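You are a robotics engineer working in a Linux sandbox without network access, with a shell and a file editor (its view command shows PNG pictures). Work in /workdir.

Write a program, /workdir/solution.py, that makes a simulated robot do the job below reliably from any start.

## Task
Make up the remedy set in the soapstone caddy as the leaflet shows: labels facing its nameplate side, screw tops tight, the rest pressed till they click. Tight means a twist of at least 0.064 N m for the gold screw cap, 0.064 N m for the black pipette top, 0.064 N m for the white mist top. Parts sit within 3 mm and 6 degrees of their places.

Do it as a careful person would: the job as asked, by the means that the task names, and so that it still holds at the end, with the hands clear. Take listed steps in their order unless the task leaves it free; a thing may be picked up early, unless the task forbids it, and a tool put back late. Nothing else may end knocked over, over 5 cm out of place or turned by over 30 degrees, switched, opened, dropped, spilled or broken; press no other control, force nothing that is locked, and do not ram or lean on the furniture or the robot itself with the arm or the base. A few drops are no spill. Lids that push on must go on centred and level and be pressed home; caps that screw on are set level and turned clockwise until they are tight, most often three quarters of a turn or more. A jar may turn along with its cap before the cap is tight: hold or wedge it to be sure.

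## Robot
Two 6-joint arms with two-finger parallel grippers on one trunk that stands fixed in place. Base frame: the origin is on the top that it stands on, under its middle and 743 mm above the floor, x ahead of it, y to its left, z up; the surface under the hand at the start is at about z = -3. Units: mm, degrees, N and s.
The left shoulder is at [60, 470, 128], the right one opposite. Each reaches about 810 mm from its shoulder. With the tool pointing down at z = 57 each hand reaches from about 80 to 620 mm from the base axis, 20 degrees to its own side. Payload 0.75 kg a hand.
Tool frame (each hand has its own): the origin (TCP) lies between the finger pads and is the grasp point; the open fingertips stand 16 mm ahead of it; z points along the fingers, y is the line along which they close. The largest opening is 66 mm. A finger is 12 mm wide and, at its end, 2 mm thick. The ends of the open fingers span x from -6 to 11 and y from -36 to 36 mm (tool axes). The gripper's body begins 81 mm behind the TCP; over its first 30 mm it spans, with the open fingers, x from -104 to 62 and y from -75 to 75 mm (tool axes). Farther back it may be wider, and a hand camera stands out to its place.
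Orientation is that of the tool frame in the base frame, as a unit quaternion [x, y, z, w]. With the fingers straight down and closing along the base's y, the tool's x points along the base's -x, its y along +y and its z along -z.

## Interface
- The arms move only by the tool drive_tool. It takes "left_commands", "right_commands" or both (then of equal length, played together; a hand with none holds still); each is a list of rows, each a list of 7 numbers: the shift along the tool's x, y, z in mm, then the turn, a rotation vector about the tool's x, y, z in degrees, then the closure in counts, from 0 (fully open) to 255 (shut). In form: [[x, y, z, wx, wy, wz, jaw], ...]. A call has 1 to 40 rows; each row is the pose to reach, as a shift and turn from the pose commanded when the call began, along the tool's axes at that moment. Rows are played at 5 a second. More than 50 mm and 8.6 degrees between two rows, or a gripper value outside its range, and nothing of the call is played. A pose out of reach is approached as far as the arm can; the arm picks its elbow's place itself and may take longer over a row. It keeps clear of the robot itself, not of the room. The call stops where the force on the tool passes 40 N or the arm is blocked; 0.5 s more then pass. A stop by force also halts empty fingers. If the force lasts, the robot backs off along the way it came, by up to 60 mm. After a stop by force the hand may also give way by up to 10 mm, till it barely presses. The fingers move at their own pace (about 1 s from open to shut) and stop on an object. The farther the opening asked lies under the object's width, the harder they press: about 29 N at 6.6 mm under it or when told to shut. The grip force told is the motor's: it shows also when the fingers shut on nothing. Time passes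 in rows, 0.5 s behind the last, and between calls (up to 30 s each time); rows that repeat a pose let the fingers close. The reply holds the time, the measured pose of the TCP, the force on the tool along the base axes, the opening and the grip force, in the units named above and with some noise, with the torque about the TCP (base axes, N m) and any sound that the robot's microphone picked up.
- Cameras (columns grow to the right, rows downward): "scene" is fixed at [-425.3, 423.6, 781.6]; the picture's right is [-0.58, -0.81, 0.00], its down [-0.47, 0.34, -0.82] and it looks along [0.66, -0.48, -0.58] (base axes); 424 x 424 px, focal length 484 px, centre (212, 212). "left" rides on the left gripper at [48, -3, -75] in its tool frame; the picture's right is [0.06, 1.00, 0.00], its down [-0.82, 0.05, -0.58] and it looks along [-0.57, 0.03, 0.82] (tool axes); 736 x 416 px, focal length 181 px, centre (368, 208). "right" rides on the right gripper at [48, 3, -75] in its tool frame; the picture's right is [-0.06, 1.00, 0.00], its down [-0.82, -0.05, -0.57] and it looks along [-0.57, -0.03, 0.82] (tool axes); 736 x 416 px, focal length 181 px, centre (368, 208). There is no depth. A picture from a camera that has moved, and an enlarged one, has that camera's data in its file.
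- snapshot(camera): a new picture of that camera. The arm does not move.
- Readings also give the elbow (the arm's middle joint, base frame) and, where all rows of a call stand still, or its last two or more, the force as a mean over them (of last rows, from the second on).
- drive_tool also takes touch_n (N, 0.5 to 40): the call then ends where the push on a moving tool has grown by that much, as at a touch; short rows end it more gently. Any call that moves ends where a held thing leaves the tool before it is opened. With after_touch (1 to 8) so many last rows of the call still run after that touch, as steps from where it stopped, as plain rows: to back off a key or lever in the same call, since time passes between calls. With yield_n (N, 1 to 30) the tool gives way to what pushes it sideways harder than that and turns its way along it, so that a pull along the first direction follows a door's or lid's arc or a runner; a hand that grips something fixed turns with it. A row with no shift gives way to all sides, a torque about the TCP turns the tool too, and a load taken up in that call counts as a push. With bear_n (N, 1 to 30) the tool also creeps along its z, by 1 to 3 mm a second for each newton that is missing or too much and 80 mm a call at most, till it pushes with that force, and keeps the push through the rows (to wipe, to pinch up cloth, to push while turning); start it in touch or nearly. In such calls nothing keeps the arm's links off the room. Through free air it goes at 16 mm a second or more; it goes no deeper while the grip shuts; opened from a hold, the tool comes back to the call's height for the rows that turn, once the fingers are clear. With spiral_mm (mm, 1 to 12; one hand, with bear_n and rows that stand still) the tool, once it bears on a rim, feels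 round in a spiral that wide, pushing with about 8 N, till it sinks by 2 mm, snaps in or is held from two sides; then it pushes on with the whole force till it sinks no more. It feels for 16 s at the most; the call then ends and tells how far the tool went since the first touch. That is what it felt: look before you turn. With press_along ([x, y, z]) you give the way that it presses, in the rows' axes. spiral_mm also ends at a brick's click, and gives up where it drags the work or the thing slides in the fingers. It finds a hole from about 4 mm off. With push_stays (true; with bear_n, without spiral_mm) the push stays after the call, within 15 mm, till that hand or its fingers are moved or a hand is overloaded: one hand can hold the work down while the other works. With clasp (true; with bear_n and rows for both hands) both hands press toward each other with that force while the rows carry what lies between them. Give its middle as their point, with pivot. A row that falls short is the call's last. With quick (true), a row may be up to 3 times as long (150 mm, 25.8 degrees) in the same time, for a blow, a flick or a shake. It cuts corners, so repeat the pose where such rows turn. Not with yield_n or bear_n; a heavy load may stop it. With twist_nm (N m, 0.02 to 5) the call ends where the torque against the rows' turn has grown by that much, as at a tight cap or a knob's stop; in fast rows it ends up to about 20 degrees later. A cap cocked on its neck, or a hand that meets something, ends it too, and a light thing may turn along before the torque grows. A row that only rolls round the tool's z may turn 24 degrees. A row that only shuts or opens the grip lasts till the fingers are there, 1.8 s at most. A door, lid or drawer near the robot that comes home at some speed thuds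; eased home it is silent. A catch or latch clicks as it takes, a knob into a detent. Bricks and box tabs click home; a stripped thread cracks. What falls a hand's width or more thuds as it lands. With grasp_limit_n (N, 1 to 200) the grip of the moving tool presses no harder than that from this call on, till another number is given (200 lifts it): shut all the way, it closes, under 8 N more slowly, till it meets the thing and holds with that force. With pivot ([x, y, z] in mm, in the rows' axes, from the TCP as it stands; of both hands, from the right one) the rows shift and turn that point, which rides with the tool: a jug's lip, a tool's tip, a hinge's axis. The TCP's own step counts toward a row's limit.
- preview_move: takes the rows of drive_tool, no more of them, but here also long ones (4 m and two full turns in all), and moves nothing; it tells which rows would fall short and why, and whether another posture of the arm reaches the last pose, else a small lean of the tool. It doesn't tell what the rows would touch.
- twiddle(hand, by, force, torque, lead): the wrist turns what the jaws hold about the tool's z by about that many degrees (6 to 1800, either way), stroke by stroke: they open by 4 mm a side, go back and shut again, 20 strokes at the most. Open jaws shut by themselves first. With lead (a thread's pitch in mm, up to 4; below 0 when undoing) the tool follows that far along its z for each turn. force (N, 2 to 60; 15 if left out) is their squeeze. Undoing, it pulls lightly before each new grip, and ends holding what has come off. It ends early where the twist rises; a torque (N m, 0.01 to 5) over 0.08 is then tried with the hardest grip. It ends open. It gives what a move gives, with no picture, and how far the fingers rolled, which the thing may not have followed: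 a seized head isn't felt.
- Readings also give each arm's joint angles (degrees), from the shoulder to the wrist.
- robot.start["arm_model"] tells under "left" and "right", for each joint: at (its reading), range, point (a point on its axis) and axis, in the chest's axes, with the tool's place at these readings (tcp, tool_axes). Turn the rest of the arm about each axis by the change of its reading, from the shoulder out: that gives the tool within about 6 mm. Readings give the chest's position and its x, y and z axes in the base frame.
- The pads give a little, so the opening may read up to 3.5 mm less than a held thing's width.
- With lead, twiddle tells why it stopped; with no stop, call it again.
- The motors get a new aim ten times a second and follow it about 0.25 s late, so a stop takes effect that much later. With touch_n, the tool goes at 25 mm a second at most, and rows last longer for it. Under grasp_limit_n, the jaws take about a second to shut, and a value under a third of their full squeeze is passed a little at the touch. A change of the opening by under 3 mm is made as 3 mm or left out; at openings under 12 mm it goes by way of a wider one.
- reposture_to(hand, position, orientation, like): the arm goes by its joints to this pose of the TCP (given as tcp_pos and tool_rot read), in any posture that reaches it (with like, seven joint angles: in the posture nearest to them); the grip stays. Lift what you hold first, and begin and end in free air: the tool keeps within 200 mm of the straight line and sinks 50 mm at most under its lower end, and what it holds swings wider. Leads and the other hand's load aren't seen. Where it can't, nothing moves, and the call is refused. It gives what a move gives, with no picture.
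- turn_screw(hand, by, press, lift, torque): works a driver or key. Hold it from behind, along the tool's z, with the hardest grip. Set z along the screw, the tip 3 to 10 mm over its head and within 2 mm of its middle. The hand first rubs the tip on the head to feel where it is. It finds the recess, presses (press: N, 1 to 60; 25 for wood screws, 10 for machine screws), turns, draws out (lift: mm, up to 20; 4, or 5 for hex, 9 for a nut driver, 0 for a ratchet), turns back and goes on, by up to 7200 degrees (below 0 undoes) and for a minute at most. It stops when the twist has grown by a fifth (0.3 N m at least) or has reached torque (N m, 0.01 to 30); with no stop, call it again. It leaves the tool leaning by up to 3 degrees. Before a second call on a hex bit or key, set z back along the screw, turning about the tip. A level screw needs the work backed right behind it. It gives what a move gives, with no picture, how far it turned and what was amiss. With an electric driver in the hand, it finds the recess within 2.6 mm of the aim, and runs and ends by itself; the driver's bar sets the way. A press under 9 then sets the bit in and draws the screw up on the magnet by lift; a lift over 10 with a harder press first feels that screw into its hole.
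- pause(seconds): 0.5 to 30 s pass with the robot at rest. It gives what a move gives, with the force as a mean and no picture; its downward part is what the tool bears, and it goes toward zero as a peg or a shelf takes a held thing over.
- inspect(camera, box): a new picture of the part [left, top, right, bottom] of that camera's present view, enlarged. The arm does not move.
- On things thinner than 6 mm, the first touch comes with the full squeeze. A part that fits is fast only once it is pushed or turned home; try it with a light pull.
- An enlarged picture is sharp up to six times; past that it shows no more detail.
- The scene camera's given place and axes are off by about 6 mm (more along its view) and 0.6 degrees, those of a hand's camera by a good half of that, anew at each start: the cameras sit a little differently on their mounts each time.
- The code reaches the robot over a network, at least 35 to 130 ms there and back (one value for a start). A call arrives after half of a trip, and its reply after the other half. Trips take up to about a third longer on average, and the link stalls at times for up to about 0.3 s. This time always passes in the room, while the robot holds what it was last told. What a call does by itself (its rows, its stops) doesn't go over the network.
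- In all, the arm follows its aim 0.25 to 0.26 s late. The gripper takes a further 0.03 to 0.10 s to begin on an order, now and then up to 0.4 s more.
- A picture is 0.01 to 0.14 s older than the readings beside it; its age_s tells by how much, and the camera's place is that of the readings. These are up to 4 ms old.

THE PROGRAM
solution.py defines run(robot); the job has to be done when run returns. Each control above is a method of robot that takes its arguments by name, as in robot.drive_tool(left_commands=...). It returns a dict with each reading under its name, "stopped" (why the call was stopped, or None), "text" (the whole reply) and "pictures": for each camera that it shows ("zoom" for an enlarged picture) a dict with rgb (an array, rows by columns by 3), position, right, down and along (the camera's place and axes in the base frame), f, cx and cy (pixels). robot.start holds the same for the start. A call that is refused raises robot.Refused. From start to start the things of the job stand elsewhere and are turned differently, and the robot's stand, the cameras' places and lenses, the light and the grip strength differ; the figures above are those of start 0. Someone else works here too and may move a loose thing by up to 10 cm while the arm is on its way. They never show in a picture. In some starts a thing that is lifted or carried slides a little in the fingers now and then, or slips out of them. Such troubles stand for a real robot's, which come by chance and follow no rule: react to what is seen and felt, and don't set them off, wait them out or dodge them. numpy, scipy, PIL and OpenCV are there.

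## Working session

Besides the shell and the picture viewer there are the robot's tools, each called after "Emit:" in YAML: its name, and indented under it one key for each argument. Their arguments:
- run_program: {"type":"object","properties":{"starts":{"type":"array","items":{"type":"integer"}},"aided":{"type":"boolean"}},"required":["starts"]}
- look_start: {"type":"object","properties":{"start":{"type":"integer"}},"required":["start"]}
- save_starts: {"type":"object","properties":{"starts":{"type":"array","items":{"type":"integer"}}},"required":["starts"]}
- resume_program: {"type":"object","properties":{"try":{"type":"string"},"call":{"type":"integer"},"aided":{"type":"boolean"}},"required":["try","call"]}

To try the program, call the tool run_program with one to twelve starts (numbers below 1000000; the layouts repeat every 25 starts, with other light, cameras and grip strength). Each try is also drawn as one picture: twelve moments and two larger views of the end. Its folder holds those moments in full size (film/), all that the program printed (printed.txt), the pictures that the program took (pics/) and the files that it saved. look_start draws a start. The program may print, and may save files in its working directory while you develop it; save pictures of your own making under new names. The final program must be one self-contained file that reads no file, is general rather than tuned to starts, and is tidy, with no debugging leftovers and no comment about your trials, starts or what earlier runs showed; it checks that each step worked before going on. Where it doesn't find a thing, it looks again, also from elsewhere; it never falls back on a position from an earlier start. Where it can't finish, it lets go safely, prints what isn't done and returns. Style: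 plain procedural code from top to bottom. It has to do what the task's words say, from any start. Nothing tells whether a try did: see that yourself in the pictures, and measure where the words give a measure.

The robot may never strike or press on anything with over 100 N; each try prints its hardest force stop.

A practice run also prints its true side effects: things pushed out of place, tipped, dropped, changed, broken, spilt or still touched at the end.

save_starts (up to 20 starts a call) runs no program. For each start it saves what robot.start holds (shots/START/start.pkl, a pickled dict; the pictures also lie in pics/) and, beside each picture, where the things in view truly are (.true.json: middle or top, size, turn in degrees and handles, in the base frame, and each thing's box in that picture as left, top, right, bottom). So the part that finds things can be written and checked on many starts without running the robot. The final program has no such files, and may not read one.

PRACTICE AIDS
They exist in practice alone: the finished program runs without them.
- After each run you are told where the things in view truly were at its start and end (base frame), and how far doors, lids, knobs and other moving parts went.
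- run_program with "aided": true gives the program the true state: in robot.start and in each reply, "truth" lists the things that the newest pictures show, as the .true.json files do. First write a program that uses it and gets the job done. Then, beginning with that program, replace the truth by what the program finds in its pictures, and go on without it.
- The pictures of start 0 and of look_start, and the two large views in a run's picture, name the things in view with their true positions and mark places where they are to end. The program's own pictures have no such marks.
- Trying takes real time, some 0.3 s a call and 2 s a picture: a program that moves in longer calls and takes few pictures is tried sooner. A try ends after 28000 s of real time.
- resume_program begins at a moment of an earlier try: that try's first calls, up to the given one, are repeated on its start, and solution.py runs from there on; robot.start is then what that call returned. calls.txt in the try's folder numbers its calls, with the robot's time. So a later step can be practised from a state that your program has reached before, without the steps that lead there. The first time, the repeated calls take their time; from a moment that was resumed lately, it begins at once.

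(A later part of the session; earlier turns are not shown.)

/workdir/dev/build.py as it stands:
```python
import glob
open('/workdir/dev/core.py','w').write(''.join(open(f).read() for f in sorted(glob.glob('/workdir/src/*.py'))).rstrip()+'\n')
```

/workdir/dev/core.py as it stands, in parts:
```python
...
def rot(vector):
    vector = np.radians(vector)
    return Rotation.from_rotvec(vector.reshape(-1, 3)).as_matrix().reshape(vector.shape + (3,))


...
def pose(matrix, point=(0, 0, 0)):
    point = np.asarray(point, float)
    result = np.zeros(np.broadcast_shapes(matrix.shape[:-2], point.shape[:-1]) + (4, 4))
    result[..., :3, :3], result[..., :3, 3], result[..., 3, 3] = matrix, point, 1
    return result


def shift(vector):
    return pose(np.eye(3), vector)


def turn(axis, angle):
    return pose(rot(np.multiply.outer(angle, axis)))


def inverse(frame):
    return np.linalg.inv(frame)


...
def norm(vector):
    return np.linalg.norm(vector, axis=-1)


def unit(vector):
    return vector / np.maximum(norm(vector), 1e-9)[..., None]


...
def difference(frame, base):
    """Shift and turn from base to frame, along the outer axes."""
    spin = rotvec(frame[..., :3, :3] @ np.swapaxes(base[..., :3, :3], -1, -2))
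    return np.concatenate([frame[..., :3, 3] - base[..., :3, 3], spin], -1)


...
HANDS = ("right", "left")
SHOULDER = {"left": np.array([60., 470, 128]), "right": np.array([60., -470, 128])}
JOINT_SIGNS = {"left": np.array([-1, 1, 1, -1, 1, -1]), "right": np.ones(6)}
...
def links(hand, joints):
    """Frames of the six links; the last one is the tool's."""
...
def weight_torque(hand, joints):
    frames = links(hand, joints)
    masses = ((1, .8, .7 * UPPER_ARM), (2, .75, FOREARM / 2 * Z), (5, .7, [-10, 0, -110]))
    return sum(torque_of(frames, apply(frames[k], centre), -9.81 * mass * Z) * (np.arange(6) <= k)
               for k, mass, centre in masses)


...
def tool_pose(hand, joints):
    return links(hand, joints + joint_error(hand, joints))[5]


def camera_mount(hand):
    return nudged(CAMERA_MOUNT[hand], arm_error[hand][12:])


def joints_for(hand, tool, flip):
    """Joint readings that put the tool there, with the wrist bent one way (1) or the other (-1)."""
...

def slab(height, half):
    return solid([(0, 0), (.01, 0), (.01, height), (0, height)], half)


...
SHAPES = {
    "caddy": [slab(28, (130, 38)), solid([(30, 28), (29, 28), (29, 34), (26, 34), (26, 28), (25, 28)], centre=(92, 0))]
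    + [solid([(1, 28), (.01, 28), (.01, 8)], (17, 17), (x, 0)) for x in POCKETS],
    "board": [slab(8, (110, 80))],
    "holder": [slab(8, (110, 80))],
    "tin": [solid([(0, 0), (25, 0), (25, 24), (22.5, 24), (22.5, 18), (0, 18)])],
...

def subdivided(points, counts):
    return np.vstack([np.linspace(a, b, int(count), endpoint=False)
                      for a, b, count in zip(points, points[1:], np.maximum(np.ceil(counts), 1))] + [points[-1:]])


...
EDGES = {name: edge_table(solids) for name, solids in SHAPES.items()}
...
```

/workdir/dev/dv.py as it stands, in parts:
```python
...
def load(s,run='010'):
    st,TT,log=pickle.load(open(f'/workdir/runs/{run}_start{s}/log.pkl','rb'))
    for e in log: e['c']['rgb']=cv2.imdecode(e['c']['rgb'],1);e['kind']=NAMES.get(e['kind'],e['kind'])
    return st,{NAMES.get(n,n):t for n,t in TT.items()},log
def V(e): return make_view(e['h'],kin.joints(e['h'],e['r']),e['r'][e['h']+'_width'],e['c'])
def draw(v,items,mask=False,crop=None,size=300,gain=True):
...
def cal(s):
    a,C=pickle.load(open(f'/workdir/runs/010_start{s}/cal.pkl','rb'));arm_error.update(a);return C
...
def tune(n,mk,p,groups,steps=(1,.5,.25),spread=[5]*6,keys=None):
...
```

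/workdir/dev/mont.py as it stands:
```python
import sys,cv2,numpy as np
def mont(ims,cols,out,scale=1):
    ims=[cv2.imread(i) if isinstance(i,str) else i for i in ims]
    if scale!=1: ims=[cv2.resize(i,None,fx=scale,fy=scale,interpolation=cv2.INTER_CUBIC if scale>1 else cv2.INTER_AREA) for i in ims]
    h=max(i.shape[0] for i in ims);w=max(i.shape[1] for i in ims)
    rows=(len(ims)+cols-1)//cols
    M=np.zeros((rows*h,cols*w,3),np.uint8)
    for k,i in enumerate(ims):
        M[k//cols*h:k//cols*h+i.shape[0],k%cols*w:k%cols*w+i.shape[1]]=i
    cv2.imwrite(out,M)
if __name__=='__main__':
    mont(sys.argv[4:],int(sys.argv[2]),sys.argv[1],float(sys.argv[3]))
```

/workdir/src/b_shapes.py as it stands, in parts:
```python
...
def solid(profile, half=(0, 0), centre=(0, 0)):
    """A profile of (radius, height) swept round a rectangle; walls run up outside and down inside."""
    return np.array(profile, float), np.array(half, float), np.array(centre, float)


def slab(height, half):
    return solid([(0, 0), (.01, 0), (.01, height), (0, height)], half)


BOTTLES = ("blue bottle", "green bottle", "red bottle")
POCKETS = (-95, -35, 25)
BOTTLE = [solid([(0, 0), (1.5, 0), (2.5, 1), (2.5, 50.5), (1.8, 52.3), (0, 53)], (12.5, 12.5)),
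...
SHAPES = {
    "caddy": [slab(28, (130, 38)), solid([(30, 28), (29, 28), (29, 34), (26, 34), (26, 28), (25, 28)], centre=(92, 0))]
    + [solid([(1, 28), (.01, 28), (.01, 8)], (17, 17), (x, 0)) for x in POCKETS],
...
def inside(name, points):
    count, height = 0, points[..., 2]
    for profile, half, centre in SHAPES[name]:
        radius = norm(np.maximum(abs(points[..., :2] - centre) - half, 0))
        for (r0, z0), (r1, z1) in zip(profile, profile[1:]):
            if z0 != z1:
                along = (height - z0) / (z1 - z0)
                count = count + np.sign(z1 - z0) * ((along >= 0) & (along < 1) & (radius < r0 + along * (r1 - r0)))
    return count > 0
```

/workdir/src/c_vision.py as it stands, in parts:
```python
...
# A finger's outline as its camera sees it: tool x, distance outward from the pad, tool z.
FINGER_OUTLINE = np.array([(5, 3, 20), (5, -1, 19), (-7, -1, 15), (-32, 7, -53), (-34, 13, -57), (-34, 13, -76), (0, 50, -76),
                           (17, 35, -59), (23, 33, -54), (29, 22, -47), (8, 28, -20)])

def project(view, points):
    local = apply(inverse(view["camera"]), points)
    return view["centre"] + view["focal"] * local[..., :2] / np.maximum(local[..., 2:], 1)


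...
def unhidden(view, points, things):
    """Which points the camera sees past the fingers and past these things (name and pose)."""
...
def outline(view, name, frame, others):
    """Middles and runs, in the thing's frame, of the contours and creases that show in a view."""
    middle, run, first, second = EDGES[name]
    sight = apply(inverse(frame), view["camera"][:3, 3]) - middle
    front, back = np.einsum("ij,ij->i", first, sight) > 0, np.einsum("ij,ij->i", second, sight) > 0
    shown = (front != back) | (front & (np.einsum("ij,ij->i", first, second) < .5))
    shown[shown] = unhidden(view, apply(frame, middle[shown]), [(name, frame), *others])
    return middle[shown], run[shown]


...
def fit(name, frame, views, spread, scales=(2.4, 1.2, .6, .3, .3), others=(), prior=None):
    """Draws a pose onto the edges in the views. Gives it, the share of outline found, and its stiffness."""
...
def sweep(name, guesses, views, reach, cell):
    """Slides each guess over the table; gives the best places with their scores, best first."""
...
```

View /workdir/v/a.png

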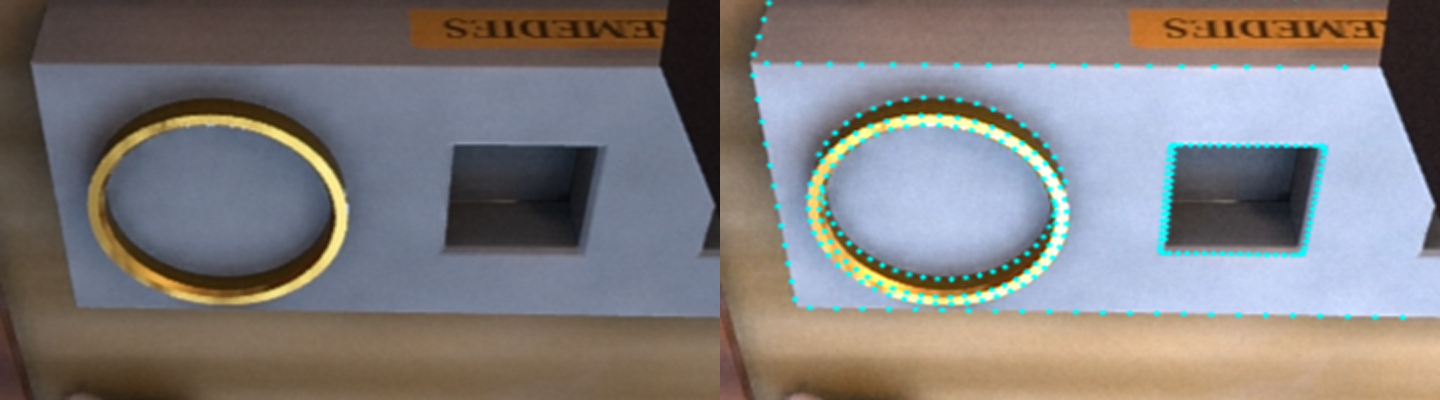

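```bash
cd /workdir/src && python3 - <<'E'
s=open('b_shapes.py').read()
a=s.index('    "caddy": [');b=s.index('    "board"')
s=s[:a]+'''    "caddy": [slab(26, (130, 38)), solid([(30, 26), (29.3, 26), (29.3, 32), (26.8, 32), (26.8, 26), (25, 26)], centre=(92, 0))]
    + [solid([(1, 26), (.01, 26), (.01, 8)], (16.8, 16.8), (x, 0)) for x in POCKETS],
'''+s[b:]
s=s.replace('(-95, -35, 25)','(-96, -36, 24)')
open('b_shapes.py','w').write(s)
E
cd ../dev; python3 build.py; export OPENBLAS_NUM_THREADS=1; python3 c1.py 100 101 102 103 105 > /tmp/o1 & python3 c1.py 106 107 108 109 111; wait; cat /tmp/o1
```

```text
106 17 20 11.7s score 0.59 [-2.61  0.96  2.08  0.    0.   -0.14] misfit [ 5.13  8.8  11.65]
    [ 1.32  0.45 -0.88 -3.07  1.16 -1.37 -0.   -0.07  0.06  0.27 -0.91 -0.   -2.45 -0.68  3.61 -0.15 -0.33 -0.01]
    [-0.24 -0.03  0.13  1.19  0.81 -2.3   0.   -0.01  0.03  0.48 -0.24  0.    3.42  1.5  -6.43 -0.55 -0.22 -0.03]
107 17 20 10.6s score 0.72 [1.89 5.33 1.19 0.   0.   0.02] misfit [ 3.65 10.15 14.67]
    [-0.44  0.1   0.22  2.54 -0.3   1.34  0.   -0.04 -0.24  0.3   0.17 -0.    2.43  3.15  3.52  0.07  0.   -0.02]
    [-0.62  0.42  0.01  3.48  0.7  -0.51  0.   -0.02 -0.06  0.6  -0.31  0.    1.33  3.48  4.99 -0.22 -0.05 -0.03]
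108 20 20 12.6s score 0.69 [-4.65  1.97  1.43  0.    0.    0.2 ] misfit [ 5.36  9.34 14.07]
    [-0.5  -0.08 -0.15  1.91  1.51 -0.96  0.   -0.02  0.07  0.04 -0.07 -0.    2.9  -4.09 -4.06 -0.1   0.39  0.03]
    [ 0.33 -0.22  0.31 -0.5   1.83 -3.17 -0.    0.02 -0.05  0.27 -1.2  -0.   -2.28  0.72  5.22 -0.02  0.13 -0.03]
109 19 20 12.5s score 0.61 [ 0.76 -2.01  3.08  0.    0.   -1.04] misfit [ 4.86 12.05 14.87]
    [-1.01 -0.29  0.15  1.16  0.88 -1.67 -0.   -0.    0.04 -0.17 -0.41 -0.   -0.08 -0.83  0.99  0.24  0.04 -0.  ]
    [-0.44 -0.79 -0.02 -0.61 -1.88 -2.37 -0.    0.01  0.07  0.76  1.23  0.   -0.82 -0.12  3.    0.08  0.38 -0.02]
111 15 19 10.6s score 0.62 [-0.72 -4.7   2.28  0.    0.   -0.89] misfit [ 3.95  9.03 12.56]
    [-0.18  0.73 -0.12 -2.09  1.99 -0.42  0.   -0.07  0.03 -0.35 -0.99 -0.   -3.62  1.44  4.22 -0.2   0.22 -0.02]
    [-0.38 -0.25  0.27 -1.29 -1.98 -2.35  0.   -0.03 -0.    0.09  0.63 -0.   -3.89  0.58  5.49 -0.24 -0.04 -0.02]
100 17 19 11.8s score 0.62 [-1.48 -1.15  0.54  0.    0.   -0.83] misfit [ 5.46 12.08 16.56]
    [-0.97  0.09  0.06  1.25  1.5   1.41 -0.   -0.05  0.    0.37  0.3  -0.    0.08 -0.24 -1.32  0.18 -0.1   0.01]
    [ 0.27 -0.34  0.61 -2.71 -1.22 -0.75 -0.    0.02 -0.09  0.47 -0.9   0.    4.61  3.96 -6.45  0.23 -0.24 -0.04]
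101 16 19 10.1s score 0.68 [-3.37 -2.14 -1.52  0.    0.   -0.3 ] misfit [4.03 5.91 6.8 ]
    [-0.92  0.11  0.45  0.98  1.2  -1.03 -0.   -0.03  0.05 -0.06 -0.29 -0.   -2.84  3.16  9.53 -0.38 -0.1  -0.04]
    [-1.    0.6   0.34  1.57 -1.19 -0.8   0.   -0.01 -0.07  0.35  0.88  0.    3.4   1.25  0.04  0.03 -0.   -0.02]
102 20 20 13.6s score 0.63 [-4.49 -0.42  1.62  0.    0.   -0.16] misfit [ 4.27  5.54 15.64]
    [ 0.77  0.39 -0.32 -1.73  0.98 -0.31 -0.   -0.02  0.05 -0.14 -0.06  0.    3.94  0.06  1.07 -0.01 -0.13 -0.  ]
    [ 1.47 -0.25  0.57 -3.29  1.88  2.73  0.    0.02 -0.11 -0.04 -1.11  0.    3.63  1.55 -3.7  -0.19 -0.36  0.  ]
103 18 20 12.0s score 0.71 [ 3.55 -3.43  2.51  0.    0.   -0.41] misfit [ 4.83 10.9  18.76]
    [-1.36 -0.47  0.03  1.64  0.87  1.79 -0.    0.03  0.01  0.06  0.15 -0.    3.2   0.33 -1.59 -0.18 -0.12  0.01]
    [ 0.71 -0.4   0.46 -3.56 -2.31 -1.88  0.    0.03 -0.08 -0.04 -0.8  -0.   -2.57  0.21  3.58 -0.48  0.55 -0.01]
105 20 20 12.9s score 0.66 [-4.03 -0.17 -1.11  0.    0.   -0.59] misfit [ 6.05 14.08 16.73]
    [ 0.36  0.42  0.69 -1.05  0.79 -2.3   0.   -0.01 -0.18  0.34  0.66 -0.    4.52  3.05 -5.47  0.3  -0.27 -0.04]
    [-0.64  0.25  0.29  2.04  0.56 -1.65  0.   -0.05  0.03  0.44  0.94  0.    0.93  3.94  5.19  0.32 -0.22 -0.05]
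```

```bash
cd /workdir/dev && cat > f2.py <<'E'
from dv import *
ims=[]
for s in (100,101,102,105,106,107,108,111):
    st,TT,log=load(s);cal(s)
    for h in HANDS:
        E=[e for e in log if e['kind']=='wide' and e['h']==h]
        v=V(E[0]);v['camera']=camera_mount(h);im=np.median([e['c']['rgb'] for e in E],0)
        cr=[]
        for sd in (-1,1):
            u=project(v,np.array([(6,33*sd,16),(-6,33*sd,16)]));o=u.mean(0)-[11,18];k=6
            c=cv2.warpAffine(np.uint8(np.clip(im[:,:,::-1]*1.5,0,255)),np.array([[k,0,-k*o[0]],[0,k,-k*o[1]]]),(132,216),flags=cv2.INTER_CUBIC)
            for p in (u-o)*k: cv2.circle(c,tuple(map(int,p)),2,(255,255,0),-1)
            cr.append(c)
        ims.append(np.hstack(cr))
mont(ims,4,'/workdir/v/a.png')
E
python3 f2.py
```

```text
(no output)
```

View /workdir/v/a.png

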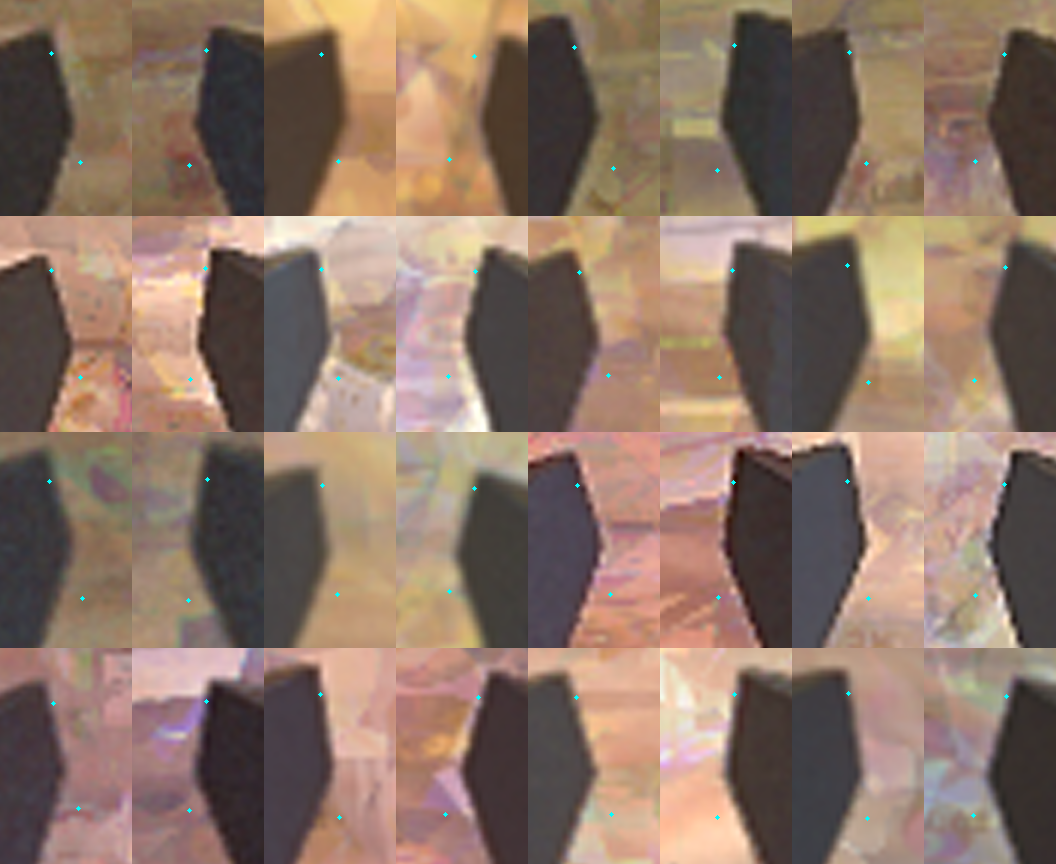

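```bash
cd /workdir/src && python3 - <<'E'
s=open('c_vision.py').read()
a=s.index('FINGER_OUTLINE = ');b=s.index('def project')
s=s[:a]+'''FINGER_OUTLINE = np.array([(10, 3, 17), (10, -1, 17), (-3, -1, 16), (-32, 8, -53), (-34, 14, -57), (-34, 14, -76), (0, 50, -76),
                           (17, 35, -59), (24, 33, -54), (30, 22, -47), (12, 28, -20)])


'''+s[b:]
open('c_vision.py','w').write(s)
E
cd ../dev; python3 build.py; cat > p1.py <<'E'
from dv import *
MID={'pipette':-1.5,'mist top':-3}
def guesses(n,p,floor,tl):
    P=EDGES[n][0];mid=(P[:,2].max()+P[:,2].min())/2;out=[]
    for yaw in (range(0,360,12) if tl>5 else range(0,90,10) if 'bottle' in n else [0]):
        T=shift(p)@turn(Z,yaw)@turn(Y,tl)@shift(-mid*Z);out.append(T)
    return out
G={}
for s in (100,101,102,103,105,106,107,108,109,111):
    st,TT,log=load(s);C=cal(s);dz=C[2,3]-TT['caddy']['foot_top_z'][0]
    for n,t in TT.items():
        if n not in SHAPES or n in('caddy','board','holder'): continue
        p=np.array(t['centre'])+dz*Z
        vs=[V(e) for e in log if e['kind']==n]
        vs=sorted([v for v in vs if unhidden(v,p+12*np.r_[np.eye(3),-np.eye(3)],()).all()],key=lambda v:norm(v['camera'][:3,3]-p))[:4]
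        if len(vs)<2: continue
        R=[fit(n,g,vs,[5]*6,(1.2,.6,.3)) for _,g in sweep(n,guesses(n,p,0,t['tilt']),vs,12,1)[:3]]
        T,sc,_=max(R,key=lambda r:r[1])
        for v in vs: v['slopes']={};v['rgb']=np.uint8(v['rgb']);v['open']=np.uint8(v['open'])
        G.setdefault(n,[]).append((s,T,vs,sc))
for n,g in G.items(): print(n,np.array([a[3] for a in g]));pickle.dump(g,open(f'/tmp/g_{n}.pkl','wb'))
E
time python3 p1.py; cat >> dv.py <<'E'
def groups(n):
    g=pickle.load(open(f'/tmp/g_{n}.pkl','rb'))
    for a in g:
        for v in a[2]: v['rgb']=np.float32(v['rgb']);v['open']=np.float32(v['open'])
    return g
def side(n,G,k=3,size=330):
    L=[(abs(unit(v['camera'][:3,3]-g[0][:3,3])@g[0][:3,2]-.3)+norm(v['camera'][:3,3]-g[0][:3,3])/500,v,g[0]) for g in G for v in g[1]]
    L.sort(key=lambda a:a[0]);return [draw(v,[(n,fit(n,T,[v],[.5]*6,(.5,.25))[0])],crop=1.25,size=size) for _,v,T in L[:k]]
E
cat > p2.py <<'E'
from dv import *
ims=[]
for n in ('roller','gold cap','pipette','mist top','dust cap','lid','tin','green bottle'):
    ims+=side(n,[[a[1],a[2]] for a in groups(n)],2,300)
mont(ims,4,'/workdir/v/a.png')
E
python3 p2.py
```

```text
blue bottle [0.3  0.36 0.38 0.37 0.37 0.4  0.43 0.38 0.33 0.38]
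green bottle [0.36 0.51 0.51 0.35 0.46 0.42 0.4  0.36 0.35]
red bottle [0.38 0.33 0.32 0.42 0.33 0.32 0.39 0.38 0.38 0.37]
tin [0.33 0.38 0.39 0.39 0.36 0.36 0.36 0.33 0.32 0.4 ]
gold cap [0.52 0.54 0.49 0.38 0.42 0.42 0.47 0.59 0.56 0.49]
pipette [0.31 0.4  0.36 0.41 0.23 0.32 0.45 0.44]
mist top [0.29 0.38 0.35 0.33 0.3  0.27 0.4  0.38 0.35 0.33]
dust cap [0.47 0.46 0.45 0.33 0.35 0.65 0.45 0.54 0.66]
lid [0.5  0.77 0.67 0.45 0.37 0.51 0.33 0.41]
roller [0.61 0.5  0.38 0.39 0.35 0.43 0.49 0.56]
real	0m16.944s
user	0m16.115s
sys	0m0.988s
```

View /workdir/v/a.png

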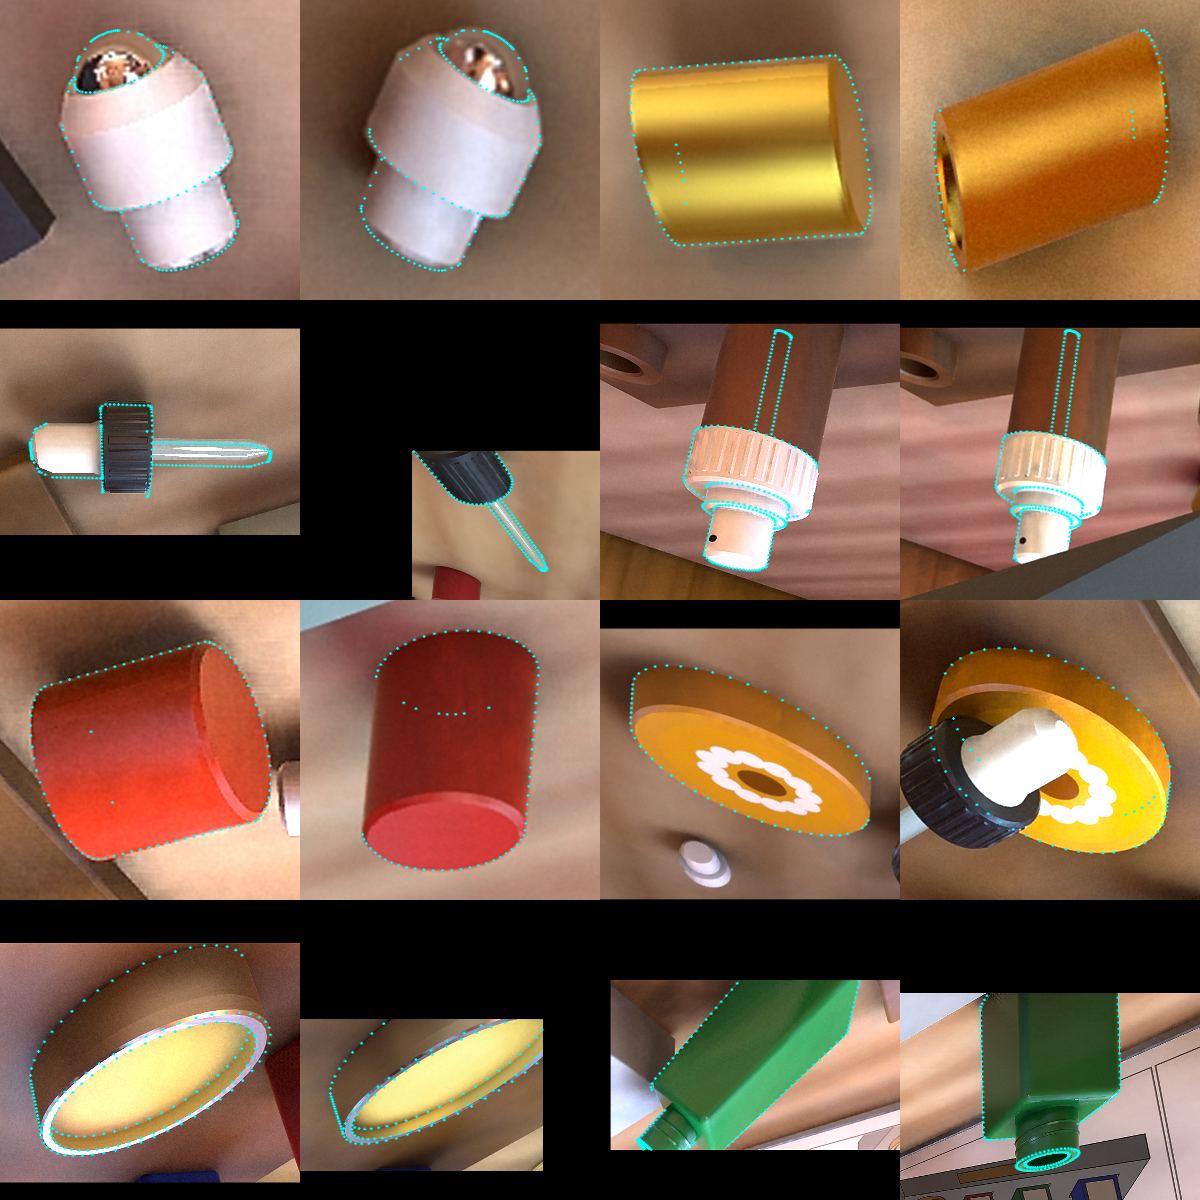

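```bash
cd /workdir/src && sed -i 's/(radius < r0 + along \* (r1 - r0)))/(radius < r0 + along * (r1 - r0) - .2 * np.sign(z1 - z0)))/; s/radius = norm(np.maximum(abs(points\[..., :2\] - centre) - half, 0))/beyond = abs(points[..., :2] - centre) - half\n        radius = norm(np.maximum(beyond, 0)) + np.minimum(beyond.max(-1), 0)/' b_shapes.py && sed -i 's/first, second) < .5))/first, second) < .76))/' c_vision.py && cd ../dev && python3 build.py && cat > p3.py <<'E'
from dv import *
def cap(R,H,r,c): return [solid([(r,6),(r,0),(R,0),(R,H-c),(R-c,H),(0,H)])]
M={'roller':(lambda rs,z1,R,z2,r3,z3,H,c:[solid([(0,0),(rs-c,0),(rs,1.5*c),(rs,z1),(R,z1),(R,z2),(r3,z3),(4.6,z3),(3.5,H-1.4),(1.8,H-.3),(0,H)])],dict(rs=5.4,z1=8.5,R=7.5,z2=16,r3=5.6,z3=19.5,H=23,c=.8)),
'gold cap':(cap,dict(R=12,H=34,r=9.7,c=1.2)),'dust cap':(cap,dict(R=12.5,H=26,r=10.5,c=1.2)),'lid':(cap,dict(R=28.5,H=12,r=26,c=1.2)),
'pipette':(lambda zt,r0,z0,rt,r,R,H,c,rb,zb,top:[solid([(0,zt),(r0,zt),(rt,z0),(rt,6)]),solid([(r,6),(r,0),(R,0),(R,H-c),(R-c,H),(rb,H),(rb,zb),(rb-1.5,top-2),(2.5,top),(0,top)])],dict(zt=-45,r0=1.5,z0=-38,rt=3.2,r=10,R=13,H=17,c=1,rb=7.5,zb=36,top=42)),
'mist top':(lambda R,H,c,r1,z1,r2,z2,r3,top,c2:[solid([(10,6),(10,0),(R,0),(R,H-c),(R-c,H),(r1,H),(r1,z1),(r2,z1),(r2,z2),(r3,z2),(r3,top-c2),(r3-c2,top),(0,top)])],dict(R=14.5,H=16,c=1,r1=9.5,z1=22,r2=3,z2=25,r3=7,top=38,c2=1)),
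'tin':(lambda R,z1,R2,H,r,zb:[solid([(0,0),(R,0),(R,z1),(R2,H),(r,H),(r,zb),(0,zb)])],dict(R=25,z1=22,R2=24.5,H=24,r=22,zb=19)),
'green bottle':(lambda w,r,zs,c,rn,H,rh:[solid([(0,0),(r-1,0),(r-.3,.3),(r,1),(r,zs-c),(r-.3*c,zs-.3*c),(max(r-c,.01),zs),(0,zs)],(w-r,w-r)),solid([(rn,zs),(rn,H),(rh,H),(rh,zs)])],dict(w=15,r=2.5,zs=53,c=2,rn=9,H=67,rh=6.3))}
ims=[]
for n in sys.argv[2:]:
    G=[[a[1],a[2]] for a in groups(n)]
    p=tune(n,*M[n],G,(1,.5,.2),spread=[2]*6)
    ims+=side(n,G,2,300)
mont(ims,4,sys.argv[1])
E
export OPENBLAS_NUM_THREADS=1; python3 p3.py /tmp/1.png roller 'gold cap' pipette tin >/tmp/o1 & time python3 p3.py /tmp/2.png 'mist top' 'dust cap' lid 'green bottle' >/tmp/o2; wait; grep -h " 0.2 " /tmp/o1 /tmp/o2; python3 mont.py ../v/a.png 1 1 /tmp/1.png /tmp/2.png
```

```text
roller 0.2 0.489 {'rs': 5.4, 'z1': 8.3, 'R': 7.7, 'z2': 16.3, 'r3': 5.6, 'z3': 19.5, 'H': 22.8, 'c': 0.8}
gold cap 0.2 0.5 {'R': 12.2, 'H': 33.6, 'r': 9.2, 'c': 0.0}
pipette 0.2 0.402 {'zt': -43.8, 'r0': 1.3, 'z0': -36, 'rt': 3.1, 'r': 10.2, 'R': 13, 'H': 16.5, 'c': 0, 'rb': 7.0, 'zb': 36, 'top': 42.5}
tin 0.2 0.425 {'R': 24.8, 'z1': 22, 'R2': 24.5, 'H': 24, 'r': 22.5, 'zb': 18.5}
mist top 0.2 0.437 {'R': 14.5, 'H': 17.5, 'c': 1, 'r1': 9.5, 'z1': 22.5, 'r2': 0, 'z2': 23.3, 'r3': 7, 'top': 38, 'c2': 1}
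dust cap 0.2 0.479 {'R': 12.5, 'H': 25.5, 'r': 11.0, 'c': 0.0}
lid 0.2 0.558 {'R': 28.5, 'H': 10.8, 'r': 26, 'c': -0.1}
green bottle 0.2 0.431 {'w': 15, 'r': 2.7, 'zs': 51.4, 'c': 3.0, 'rn': 9, 'H': 65.5, 'rh': 6.3}
real	0m32.465s
user	1m3.304s
sys	0m0.790s
```

View /workdir/v/a.png

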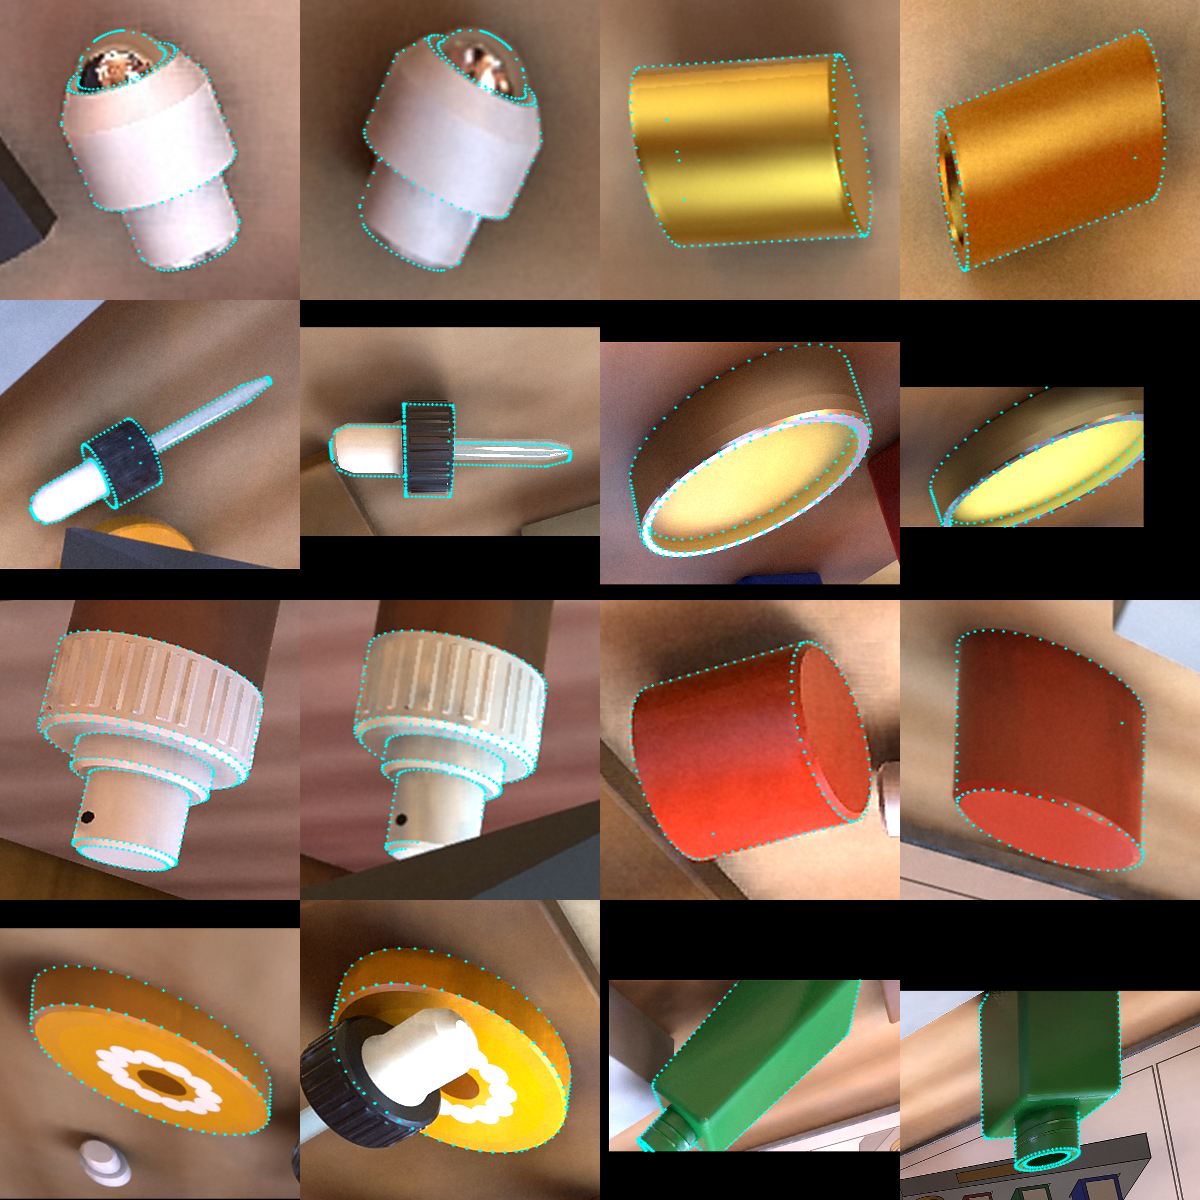

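```bash
cd /workdir/src && python3 - <<'E'
s=open('b_shapes.py').read()
a=s.index('def slab');b=s.index('def subdivided')
s=s[:a]+'''def slab(low, high, half):
    return solid([(0, low), (.01, low), (.01, high), (0, high)], half)


def cap(radius, height, bore):
    return solid([(bore, 6), (bore, 0), (radius, 0), (radius, height - 1), (radius - 1, height), (0, height)])


BOTTLES = ("blue bottle", "green bottle", "red bottle")
POCKETS = (-96, -36, 24)
BOTTLE = [solid([(0, 0), (1.2, 0), (2.3, .5), (2.7, 1.5), (2.7, 49.6), (1.8, 51.7), (.01, 52.6), (0, 52.6)], (12.3, 12.3)),
          solid([(9, 52.6), (9, 66.7), (6.3, 66.7), (6.3, 52.6)])]
SHAPES = {
    "caddy": [slab(2.2, 28, (130, 38)), solid([(30, 28), (29.3, 28), (29.3, 34), (26.8, 34), (26.8, 28), (25, 28)], centre=(92, 0)),
              *[solid([(1, 28), (.01, 28), (.01, 8)], (16.8, 16.8), (x, 0)) for x in POCKETS]],
    "board": [slab(2, 8, (110, 80))],
    "holder": [slab(2, 8, (110, 80))],
    "tin": [solid([(0, 0), (24.8, 0), (24.8, 22), (24.5, 24), (22.5, 24), (22.5, 18.5), (0, 18.5)])],
    "roller": [solid([(0, 0), (4.6, 0), (5.4, 1.2), (5.4, 8.3), (7.6, 8.3), (7.6, 16.3), (5.6, 19.5), (4.6, 19.5), (3.5, 21.4),
                      (1.8, 22.5), (0, 22.8)])],
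    "gold cap": [cap(12.1, 34, 9.4)],
    "pipette": [solid([(0, -44), (1.3, -44), (3.1, -36), (3.1, 6)]), cap(13, 17, 10.2),
                solid([(8, 17), (7.1, 17), (7.1, 36), (5.6, 40.5), (2.5, 42.5), (0, 42.5)])],
    "mist top": [solid([(0, -44), (2, -44), (2, 6)]), cap(14.5, 17.5, 10.2),
                 solid([(10, 17.5), (9.5, 17.5), (9.5, 22.5), (7, 22.5), (7, 37), (6, 38), (0, 38)])],
    "dust cap": [cap(12.5, 26, 10.5)],
    "lid": [cap(28.5, 12, 26)],
    **{name: BOTTLE for name in BOTTLES}}


'''+s[b:]
open('b_shapes.py','w').write(s)
E
cat > e_motion.py <<'E'
# ---------------------------------------------------------------- driving

# Per joint, where it comes to rest beyond its command: by itself, per N m of weight, and the same two against its way.
LAG_GUESS = np.array([[0, 0, -.17, 0], [0, .25, -.45, -.14], [0, .12, -.2, -.1], [0, 0, -.28, 0], [0, 0, -.25, 0], [0, 0, -.28, 0]])
STIFFNESS = np.radians([43, 265, 227, 10.6, 37, 10.4])
arms = {hand: {"jaw": 0, "lags": [[] for _ in range(6)], "lag": LAG_GUESS.copy(), "holds": None} for hand in HANDS}
state = {"robot": None, "heard": ""}


def take_readings(reply):
    for hand, arm in arms.items():
        rounded = np.array(reply[hand + "_joint angles"])[[0, 1, 3, 4, 5, 6]] * JOINT_SIGNS[hand]
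        read = pose(Rotation.from_quat(reply[hand + "_tool_rot"]).as_matrix(), reply[hand + "_tcp_pos"])
        tool = links(hand, rounded)[5]
        motion = difference(links(hand, rounded + .01 * np.eye(6))[5], tool) / .01
        arm["joints"] = rounded + np.linalg.solve(motion @ motion.T + 2 * np.eye(6), motion @ difference(read, tool))
        arm["width"] = reply[hand + "_width"]
    state["heard"] += reply["text"]
    return reply


def tool_now(hand):
    return tool_pose(hand, arms[hand]["joints"])


def lag_terms(hand, joints, way):
    weight = weight_torque(hand, joints)
    return np.stack(np.broadcast_arrays(1, weight, way, way * abs(weight)), -1)


def lag(hand, joints, way):
    return np.sum(lag_terms(hand, joints, way) * arms[hand]["lag"], -1)


def learn_lag(hand, way):
    arm = arms[hand]
    terms = lag_terms(hand, arm["joints"], way)
    for k in np.flatnonzero(way):
        arm["lags"][k].append([*terms[k], arm["joints"][k] - arm["command"][k] - terms[k] @ LAG_GUESS[k]])
        known = np.array(arm["lags"][k][-60:])
        known *= .97 ** np.arange(len(known))[::-1, None]
        arm["lag"][k] = LAG_GUESS[k] + np.linalg.solve(known[:, :4].T @ known[:, :4] + .5 * np.eye(4), known[:, :4].T @ known[:, 4])


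def command(hand, commands, **options):
    """Plays joint commands as rows. Gives the last reply."""
    arm = arms[hand]
    for first in range(0, len(commands), 40):
        batch = np.array(commands[first:first + 40])
        steps = inverse(links(hand, arm["command"])[5]) @ links(hand, batch)[5]
        rows = [[*row, arm["jaw"]] for row in difference(steps, np.eye(4)).tolist()]
        reply = take_readings(state["robot"].drive_tool(**{hand + "_commands": rows}, **options))
        arm["command"] = arm["joints"] if reply["stopped"] else batch[-1]
        if reply["stopped"]:
            break
    return reply


def between(hand, start, end, stride):
    """Joint readings along the straight way from start to end, a stride (mm) or 7.5 degrees apart at most."""
    tools = links(hand, np.linspace(start, end, 9))[5]
    steps = 8 * difference(tools[1:], tools[:-1])
    count = max(norm(steps[:, :3]).max() / stride, norm(steps[:, 3:]).max() / 7.5, abs(end - start).max() / 12)
    return np.linspace(start, end, int(count) + 2)[1:]


def follow(hand, waypoints, stride=40, free=True):
    """Leads the joints through waypoints, allowing for their sag and friction."""
    arm = arms[hand]
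    start, commands = arm["joints"], [arm["command"]]
    for end in waypoints:
        way = np.sign(end - start) * (abs(end - start) > .03)
        commands.extend(between(hand, commands[-1], start - lag(hand, start, way), 45))
        path = between(hand, start, end, stride)
        commands.extend(path - lag(hand, path, way))
        origin, start = start, end
    reply = command(hand, commands[1:])
    if reply["stopped"]:
        raise RuntimeError(reply["stopped"])
    if free:
        learn_lag(hand, way * ((arm["joints"] - origin) * way > .5))


def park_pose(hand):
    return pose(rot(180 * Y), [240, np.sign(SHOULDER[hand][1]) * 430, 260])


def reposture(hand, joints):
    tool = links(hand, joints)[5]
    take_readings(state["robot"].reposture_to(
        hand=hand, position=tool[:3, 3].tolist(), orientation=Rotation.from_matrix(tool[:3, :3]).as_quat().tolist(),
        like=np.insert(joints * JOINT_SIGNS[hand], 2, 0).tolist()))
    arms[hand]["command"] = joints


E
cd ../dev; python3 build.py; cat > ../solution.py <<'E'
import sys,pickle; sys.path.insert(0,'/workdir/dev')
from core import *
def run(robot):
    state['robot']=robot;take_readings(robot.start);h='right';a=arms[h];L=[]
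    reposture(h,joints_for(h,park_pose(h),1))
    rng=np.random.default_rng(0)
    def go(T,kind,stride=40):
        q0=a['joints'];q=joints_for(h,T,1);follow(h,[q],stride);L.append((kind,q0,q,a['command'],a['joints']))
    for i in range(10):
        T=shift([rng.uniform(280,380),rng.uniform(-200,-20),rng.uniform(170,190)])@turn(Z,rng.uniform(0,90))@turn(Y,180-(i%2)*40)
        go(T,'big');command(h,[a['command']]);L.append(('wait',L[-1][4],L[-1][2],a['command'],a['joints']))
        for k in range(3): go(T,'fix%d'%k)
        T=shift(-20*Z)@T;go(T,'down20',6)
        T=shift(-4*Z)@T;go(T,'down4',2)
        T=shift(-4*Z)@T;go(T,'down4f',4)
        T=shift(unit(rng.normal(size=3)*[1,1,0])*2)@T;go(T,'side2',2)
        for k in range(2): go(T,'sfix%d'%k)
    pickle.dump((L,a['lag']),open('log.pkl','wb'))
E
cat > m1.py <<'E'
from dv import *
import glob
A=[pickle.load(open(f,'rb')) for f in sorted(glob.glob(f'/workdir/runs/{sys.argv[1]}_*/log.pkl'))]
for L,lg in A: print(lg.ravel())
L=sum([a[0] for a in A],[])
for k in dict.fromkeys(l[0] for l in L):
    q0,q,c,r=np.array([l[1:] for l in L if l[0]==k]).transpose(1,0,2);d=difference(links('right',r)[5],links('right',q)[5]);w=np.sign(q-q0)
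    print('%-7s'%k,'xy',np.percentile(norm(d[:,:2]),[50,90]),'z',np.percentile(d[:,2],[10,50,90]),'rms',np.sqrt(np.mean((r-q)**2,0)),'over',np.mean((r-q)*w,0),'moved',np.mean(abs(r-q0)>.02,0))
E
```

```text
(no output)
```

Emit:
run_program:
  starts: [100,101,102]
  aided: true

```text
start 100: the program ran to its end; ended at 163 s after 112 calls; force stops 0; side effects: none; picture: runs/011_start100/film.png
truly, at the start (base frame, mm): soapstone caddy middle [305.0, -83.0, 14.0], turned -90.0 degrees; blue square bottle middle [352.0, 285.0, 38.0], turned -92.0 degrees; green square bottle middle [378.0, 3.0, 30.0], turned 69.0 degrees; red square bottle middle [117.0, -126.0, 30.0], turned -32.0 degrees; open balm tin middle [270.0, 218.0, 17.0], turned -92.0 degrees; roller ball insert middle [206.0, -470.0, 4.0], turned -138.0 degrees; gold screw cap middle [202.0, -173.0, 9.0], turned 33.0 degrees; black pipette top middle [291.0, -421.0, 17.0], turned -84.0 degrees; white mist top middle [345.0, -363.0, 56.0], turned -90.0 degrees; red dust cap middle [192.0, -111.0, 10.0], turned 55.0 degrees; orange tin lid middle [537.0, -417.0, 3.0], turned 119.0 degrees; bottle board middle [310.0, 216.0, 1.0], turned -92.0 degrees; leaflet middle [559.0, -119.0, 129.0], turned -76.0 degrees; cap holder middle [303.0, -363.0, 28.0], turned -90.0 degrees; purple cloth middle [533.0, 321.0, 15.0], its own corners [[562.0, 361.0, -1.0], [602.0, 238.0, -3.0], [521.0, 346.0, 37.0], [491.0, 421.0, -3.0]], 27% lying open
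truly, at the end (base frame, mm): soapstone caddy middle [305.0, -83.0, 14.0], turned -90.0 degrees; blue square bottle middle [352.0, 285.0, 38.0], turned -92.0 degrees; green square bottle middle [378.0, 3.0, 30.0], turned 69.0 degrees; red square bottle middle [117.0, -126.0, 30.0], turned -32.0 degrees; open balm tin middle [270.0, 218.0, 17.0], turned -92.0 degrees; roller ball insert middle [206.0, -470.0, 4.0], turned -138.0 degrees; gold screw cap middle [202.0, -173.0, 9.0], turned 33.0 degrees; black pipette top middle [291.0, -421.0, 17.0], turned -84.0 degrees; white mist top middle [345.0, -363.0, 56.0], turned -90.0 degrees; red dust cap middle [192.0, -111.0, 10.0], turned 55.0 degrees; orange tin lid middle [537.0, -417.0, 3.0], turned 119.0 degrees; leaflet middle [559.0, -119.0, 129.0], turned -76.0 degrees; cap holder middle [303.0, -363.0, 28.0], turned -90.0 degrees; bottle board middle [310.0, 216.0, 1.0], turned -92.0 degrees; purple cloth middle [533.0, 321.0, 15.0], its own corners [[562.0, 361.0, -1.0], [602.0, 238.0, -3.0], [521.0, 346.0, 37.0], [491.0, 421.0, -3.0]], 27% lying open

start 101: the program ran to its end; ended at 133 s after 111 calls; force stops 0; side effects: none; picture: runs/011_start101/film.png
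truly, at the start (base frame, mm): soapstone caddy middle [321.0, -105.0, 14.0], turned -92.0 degrees; blue square bottle middle [395.0, 239.0, 38.0], turned -92.0 degrees; green square bottle middle [515.0, 189.0, 30.0], turned -135.0 degrees; red square bottle middle [318.0, 239.0, 38.0], turned 161.0 degrees; open balm tin middle [313.0, 171.0, 17.0], turned -92.0 degrees; roller ball insert middle [340.0, -530.0, 4.0], turned -100.0 degrees; gold screw cap middle [545.0, -493.0, 9.0], turned -54.0 degrees; black pipette top middle [440.0, -217.0, 13.0], turned -158.0 degrees; white mist top middle [398.0, -374.0, 56.0], turned -90.0 degrees; red dust cap middle [361.0, -484.0, 18.0], turned -96.0 degrees; orange tin lid middle [300.0, -410.0, 11.0], turned -136.0 degrees; yellow t-shirt middle [349.0, 451.0, 31.0], its own corners (two of the hem, then the upper outer ends) [[288.0, 448.0, -2.0], [345.0, 454.0, -2.0], [383.0, 358.0, -2.0], [305.0, 521.0, -2.0]], the middle of its top edge [432.0, 437.0, -2.0], 19% lying open; purple cloth middle [577.0, 312.0, 15.0], its own corners [[607.0, 352.0, -1.0], [647.0, 230.0, -3.0], [565.0, 336.0, 37.0], [535.0, 412.0, -3.0]], 27% lying open; cap holder middle [356.0, -375.0, 28.0], turned -90.0 degrees; bottle board middle [353.0, 170.0, 1.0], turned -92.0 degrees
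truly, at the end (base frame, mm): soapstone caddy middle [321.0, -105.0, 14.0], turned -92.0 degrees; blue square bottle middle [395.0, 239.0, 38.0], turned -92.0 degrees; green square bottle middle [515.0, 189.0, 30.0], turned -135.0 degrees; red square bottle middle [318.0, 239.0, 38.0], turned 161.0 degrees; open balm tin middle [313.0, 171.0, 17.0], turned -92.0 degrees; roller ball insert middle [340.0, -530.0, 4.0], turned -100.0 degrees; gold screw cap middle [545.0, -493.0, 9.0], turned -54.0 degrees; black pipette top middle [440.0, -217.0, 13.0], turned -158.0 degrees; red dust cap middle [361.0, -484.0, 18.0], turned -96.0 degrees; orange tin lid middle [300.0, -410.0, 11.0], turned -136.0 degrees; yellow t-shirt middle [349.0, 451.0, 31.0], its own corners (two of the hem, then the upper outer ends) [[288.0, 448.0, -2.0], [345.0, 454.0, -2.0], [383.0, 358.0, -2.0], [305.0, 521.0, -2.0]], the middle of its top edge [432.0, 437.0, -2.0], 19% lying open; cap holder middle [356.0, -375.0, 28.0], turned -90.0 degrees; leaflet middle [617.0, -63.0, 129.0], turned -87.0 degrees; purple cloth middle [577.0, 312.0, 15.0], its own corners [[607.0, 352.0, -1.0], [647.0, 230.0, -3.0], [565.0, 336.0, 37.0], [535.0, 412.0, -3.0]], 27% lying open; bottle board middle [353.0, 170.0, 1.0], turned -92.0 degrees

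start 102: the program ran to its end; ended at 132 s after 111 calls; force stops 0; side effects: none; picture: runs/011_start102/film.png
truly, at the start (base frame, mm): soapstone caddy middle [299.0, -76.0, 12.0], turned -71.0 degrees; blue square bottle middle [350.0, 281.0, 36.0], turned -91.0 degrees; green square bottle middle [312.0, 127.0, 36.0], turned -105.0 degrees; red square bottle middle [269.0, 271.0, 36.0], turned 57.0 degrees; open balm tin middle [268.0, 213.0, 15.0], turned -91.0 degrees; roller ball insert middle [164.0, -346.0, 2.0], turned -104.0 degrees; gold screw cap middle [271.0, -262.0, 15.0], turned -161.0 degrees; black pipette top middle [244.0, -511.0, 11.0], turned -129.0 degrees; white mist top middle [313.0, -352.0, 54.0], turned -94.0 degrees; red dust cap middle [497.0, -345.0, 8.0], turned 61.0 degrees; orange tin lid middle [64.0, -172.0, 1.0], turned -31.0 degrees; leaflet middle [529.0, -45.0, 127.0], turned -97.0 degrees; bottle board middle [308.0, 212.0, -1.0], turned -91.0 degrees; cap holder middle [271.0, -349.0, 26.0], turned -94.0 degrees; purple cloth middle [540.0, 321.0, 13.0], its own corners [[572.0, 358.0, -3.0], [604.0, 234.0, -5.0], [530.0, 346.0, 35.0], [505.0, 423.0, -5.0]], 27% lying open; yellow t-shirt middle [322.0, 475.0, 29.0], its own corners (two of the hem, then the upper outer ends) [[261.0, 476.0, -4.0], [319.0, 478.0, -4.0], [350.0, 380.0, -4.0], [283.0, 548.0, -4.0]], the middle of its top edge [404.0, 455.0, -4.0], 19% lying open
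truly, at the end (base frame, mm): soapstone caddy middle [299.0, -76.0, 12.0], turned -71.0 degrees; blue square bottle middle [350.0, 281.0, 36.0], turned -91.0 degrees; green square bottle middle [312.0, 127.0, 36.0], turned -105.0 degrees; red square bottle middle [269.0, 271.0, 36.0], turned 57.0 degrees; open balm tin middle [268.0, 213.0, 15.0], turned -91.0 degrees; roller ball insert middle [164.0, -346.0, 2.0], turned -104.0 degrees; gold screw cap middle [271.0, -262.0, 15.0], turned -161.0 degrees; black pipette top middle [244.0, -511.0, 11.0], turned -129.0 degrees; white mist top middle [313.0, -352.0, 54.0], turned -94.0 degrees; red dust cap middle [497.0, -345.0, 8.0], turned 61.0 degrees; orange tin lid middle [64.0, -172.0, 1.0], turned -31.0 degrees; leaflet middle [529.0, -45.0, 127.0], turned -97.0 degrees; cap holder middle [271.0, -349.0, 26.0], turned -94.0 degrees; bottle board middle [308.0, 212.0, -1.0], turned -91.0 degrees; purple cloth middle [540.0, 321.0, 13.0], its own corners [[572.0, 358.0, -3.0], [604.0, 234.0, -5.0], [530.0, 346.0, 35.0], [505.0, 423.0, -5.0]], 27% lying open; yellow t-shirt middle [322.0, 475.0, 29.0], its own corners (two of the hem, then the upper outer ends) [[261.0, 476.0, -4.0], [319.0, 478.0, -4.0], [350.0, 380.0, -4.0], [283.0, 548.0, -4.0]], the middle of its top edge [404.0, 455.0, -4.0], 19% lying open
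```

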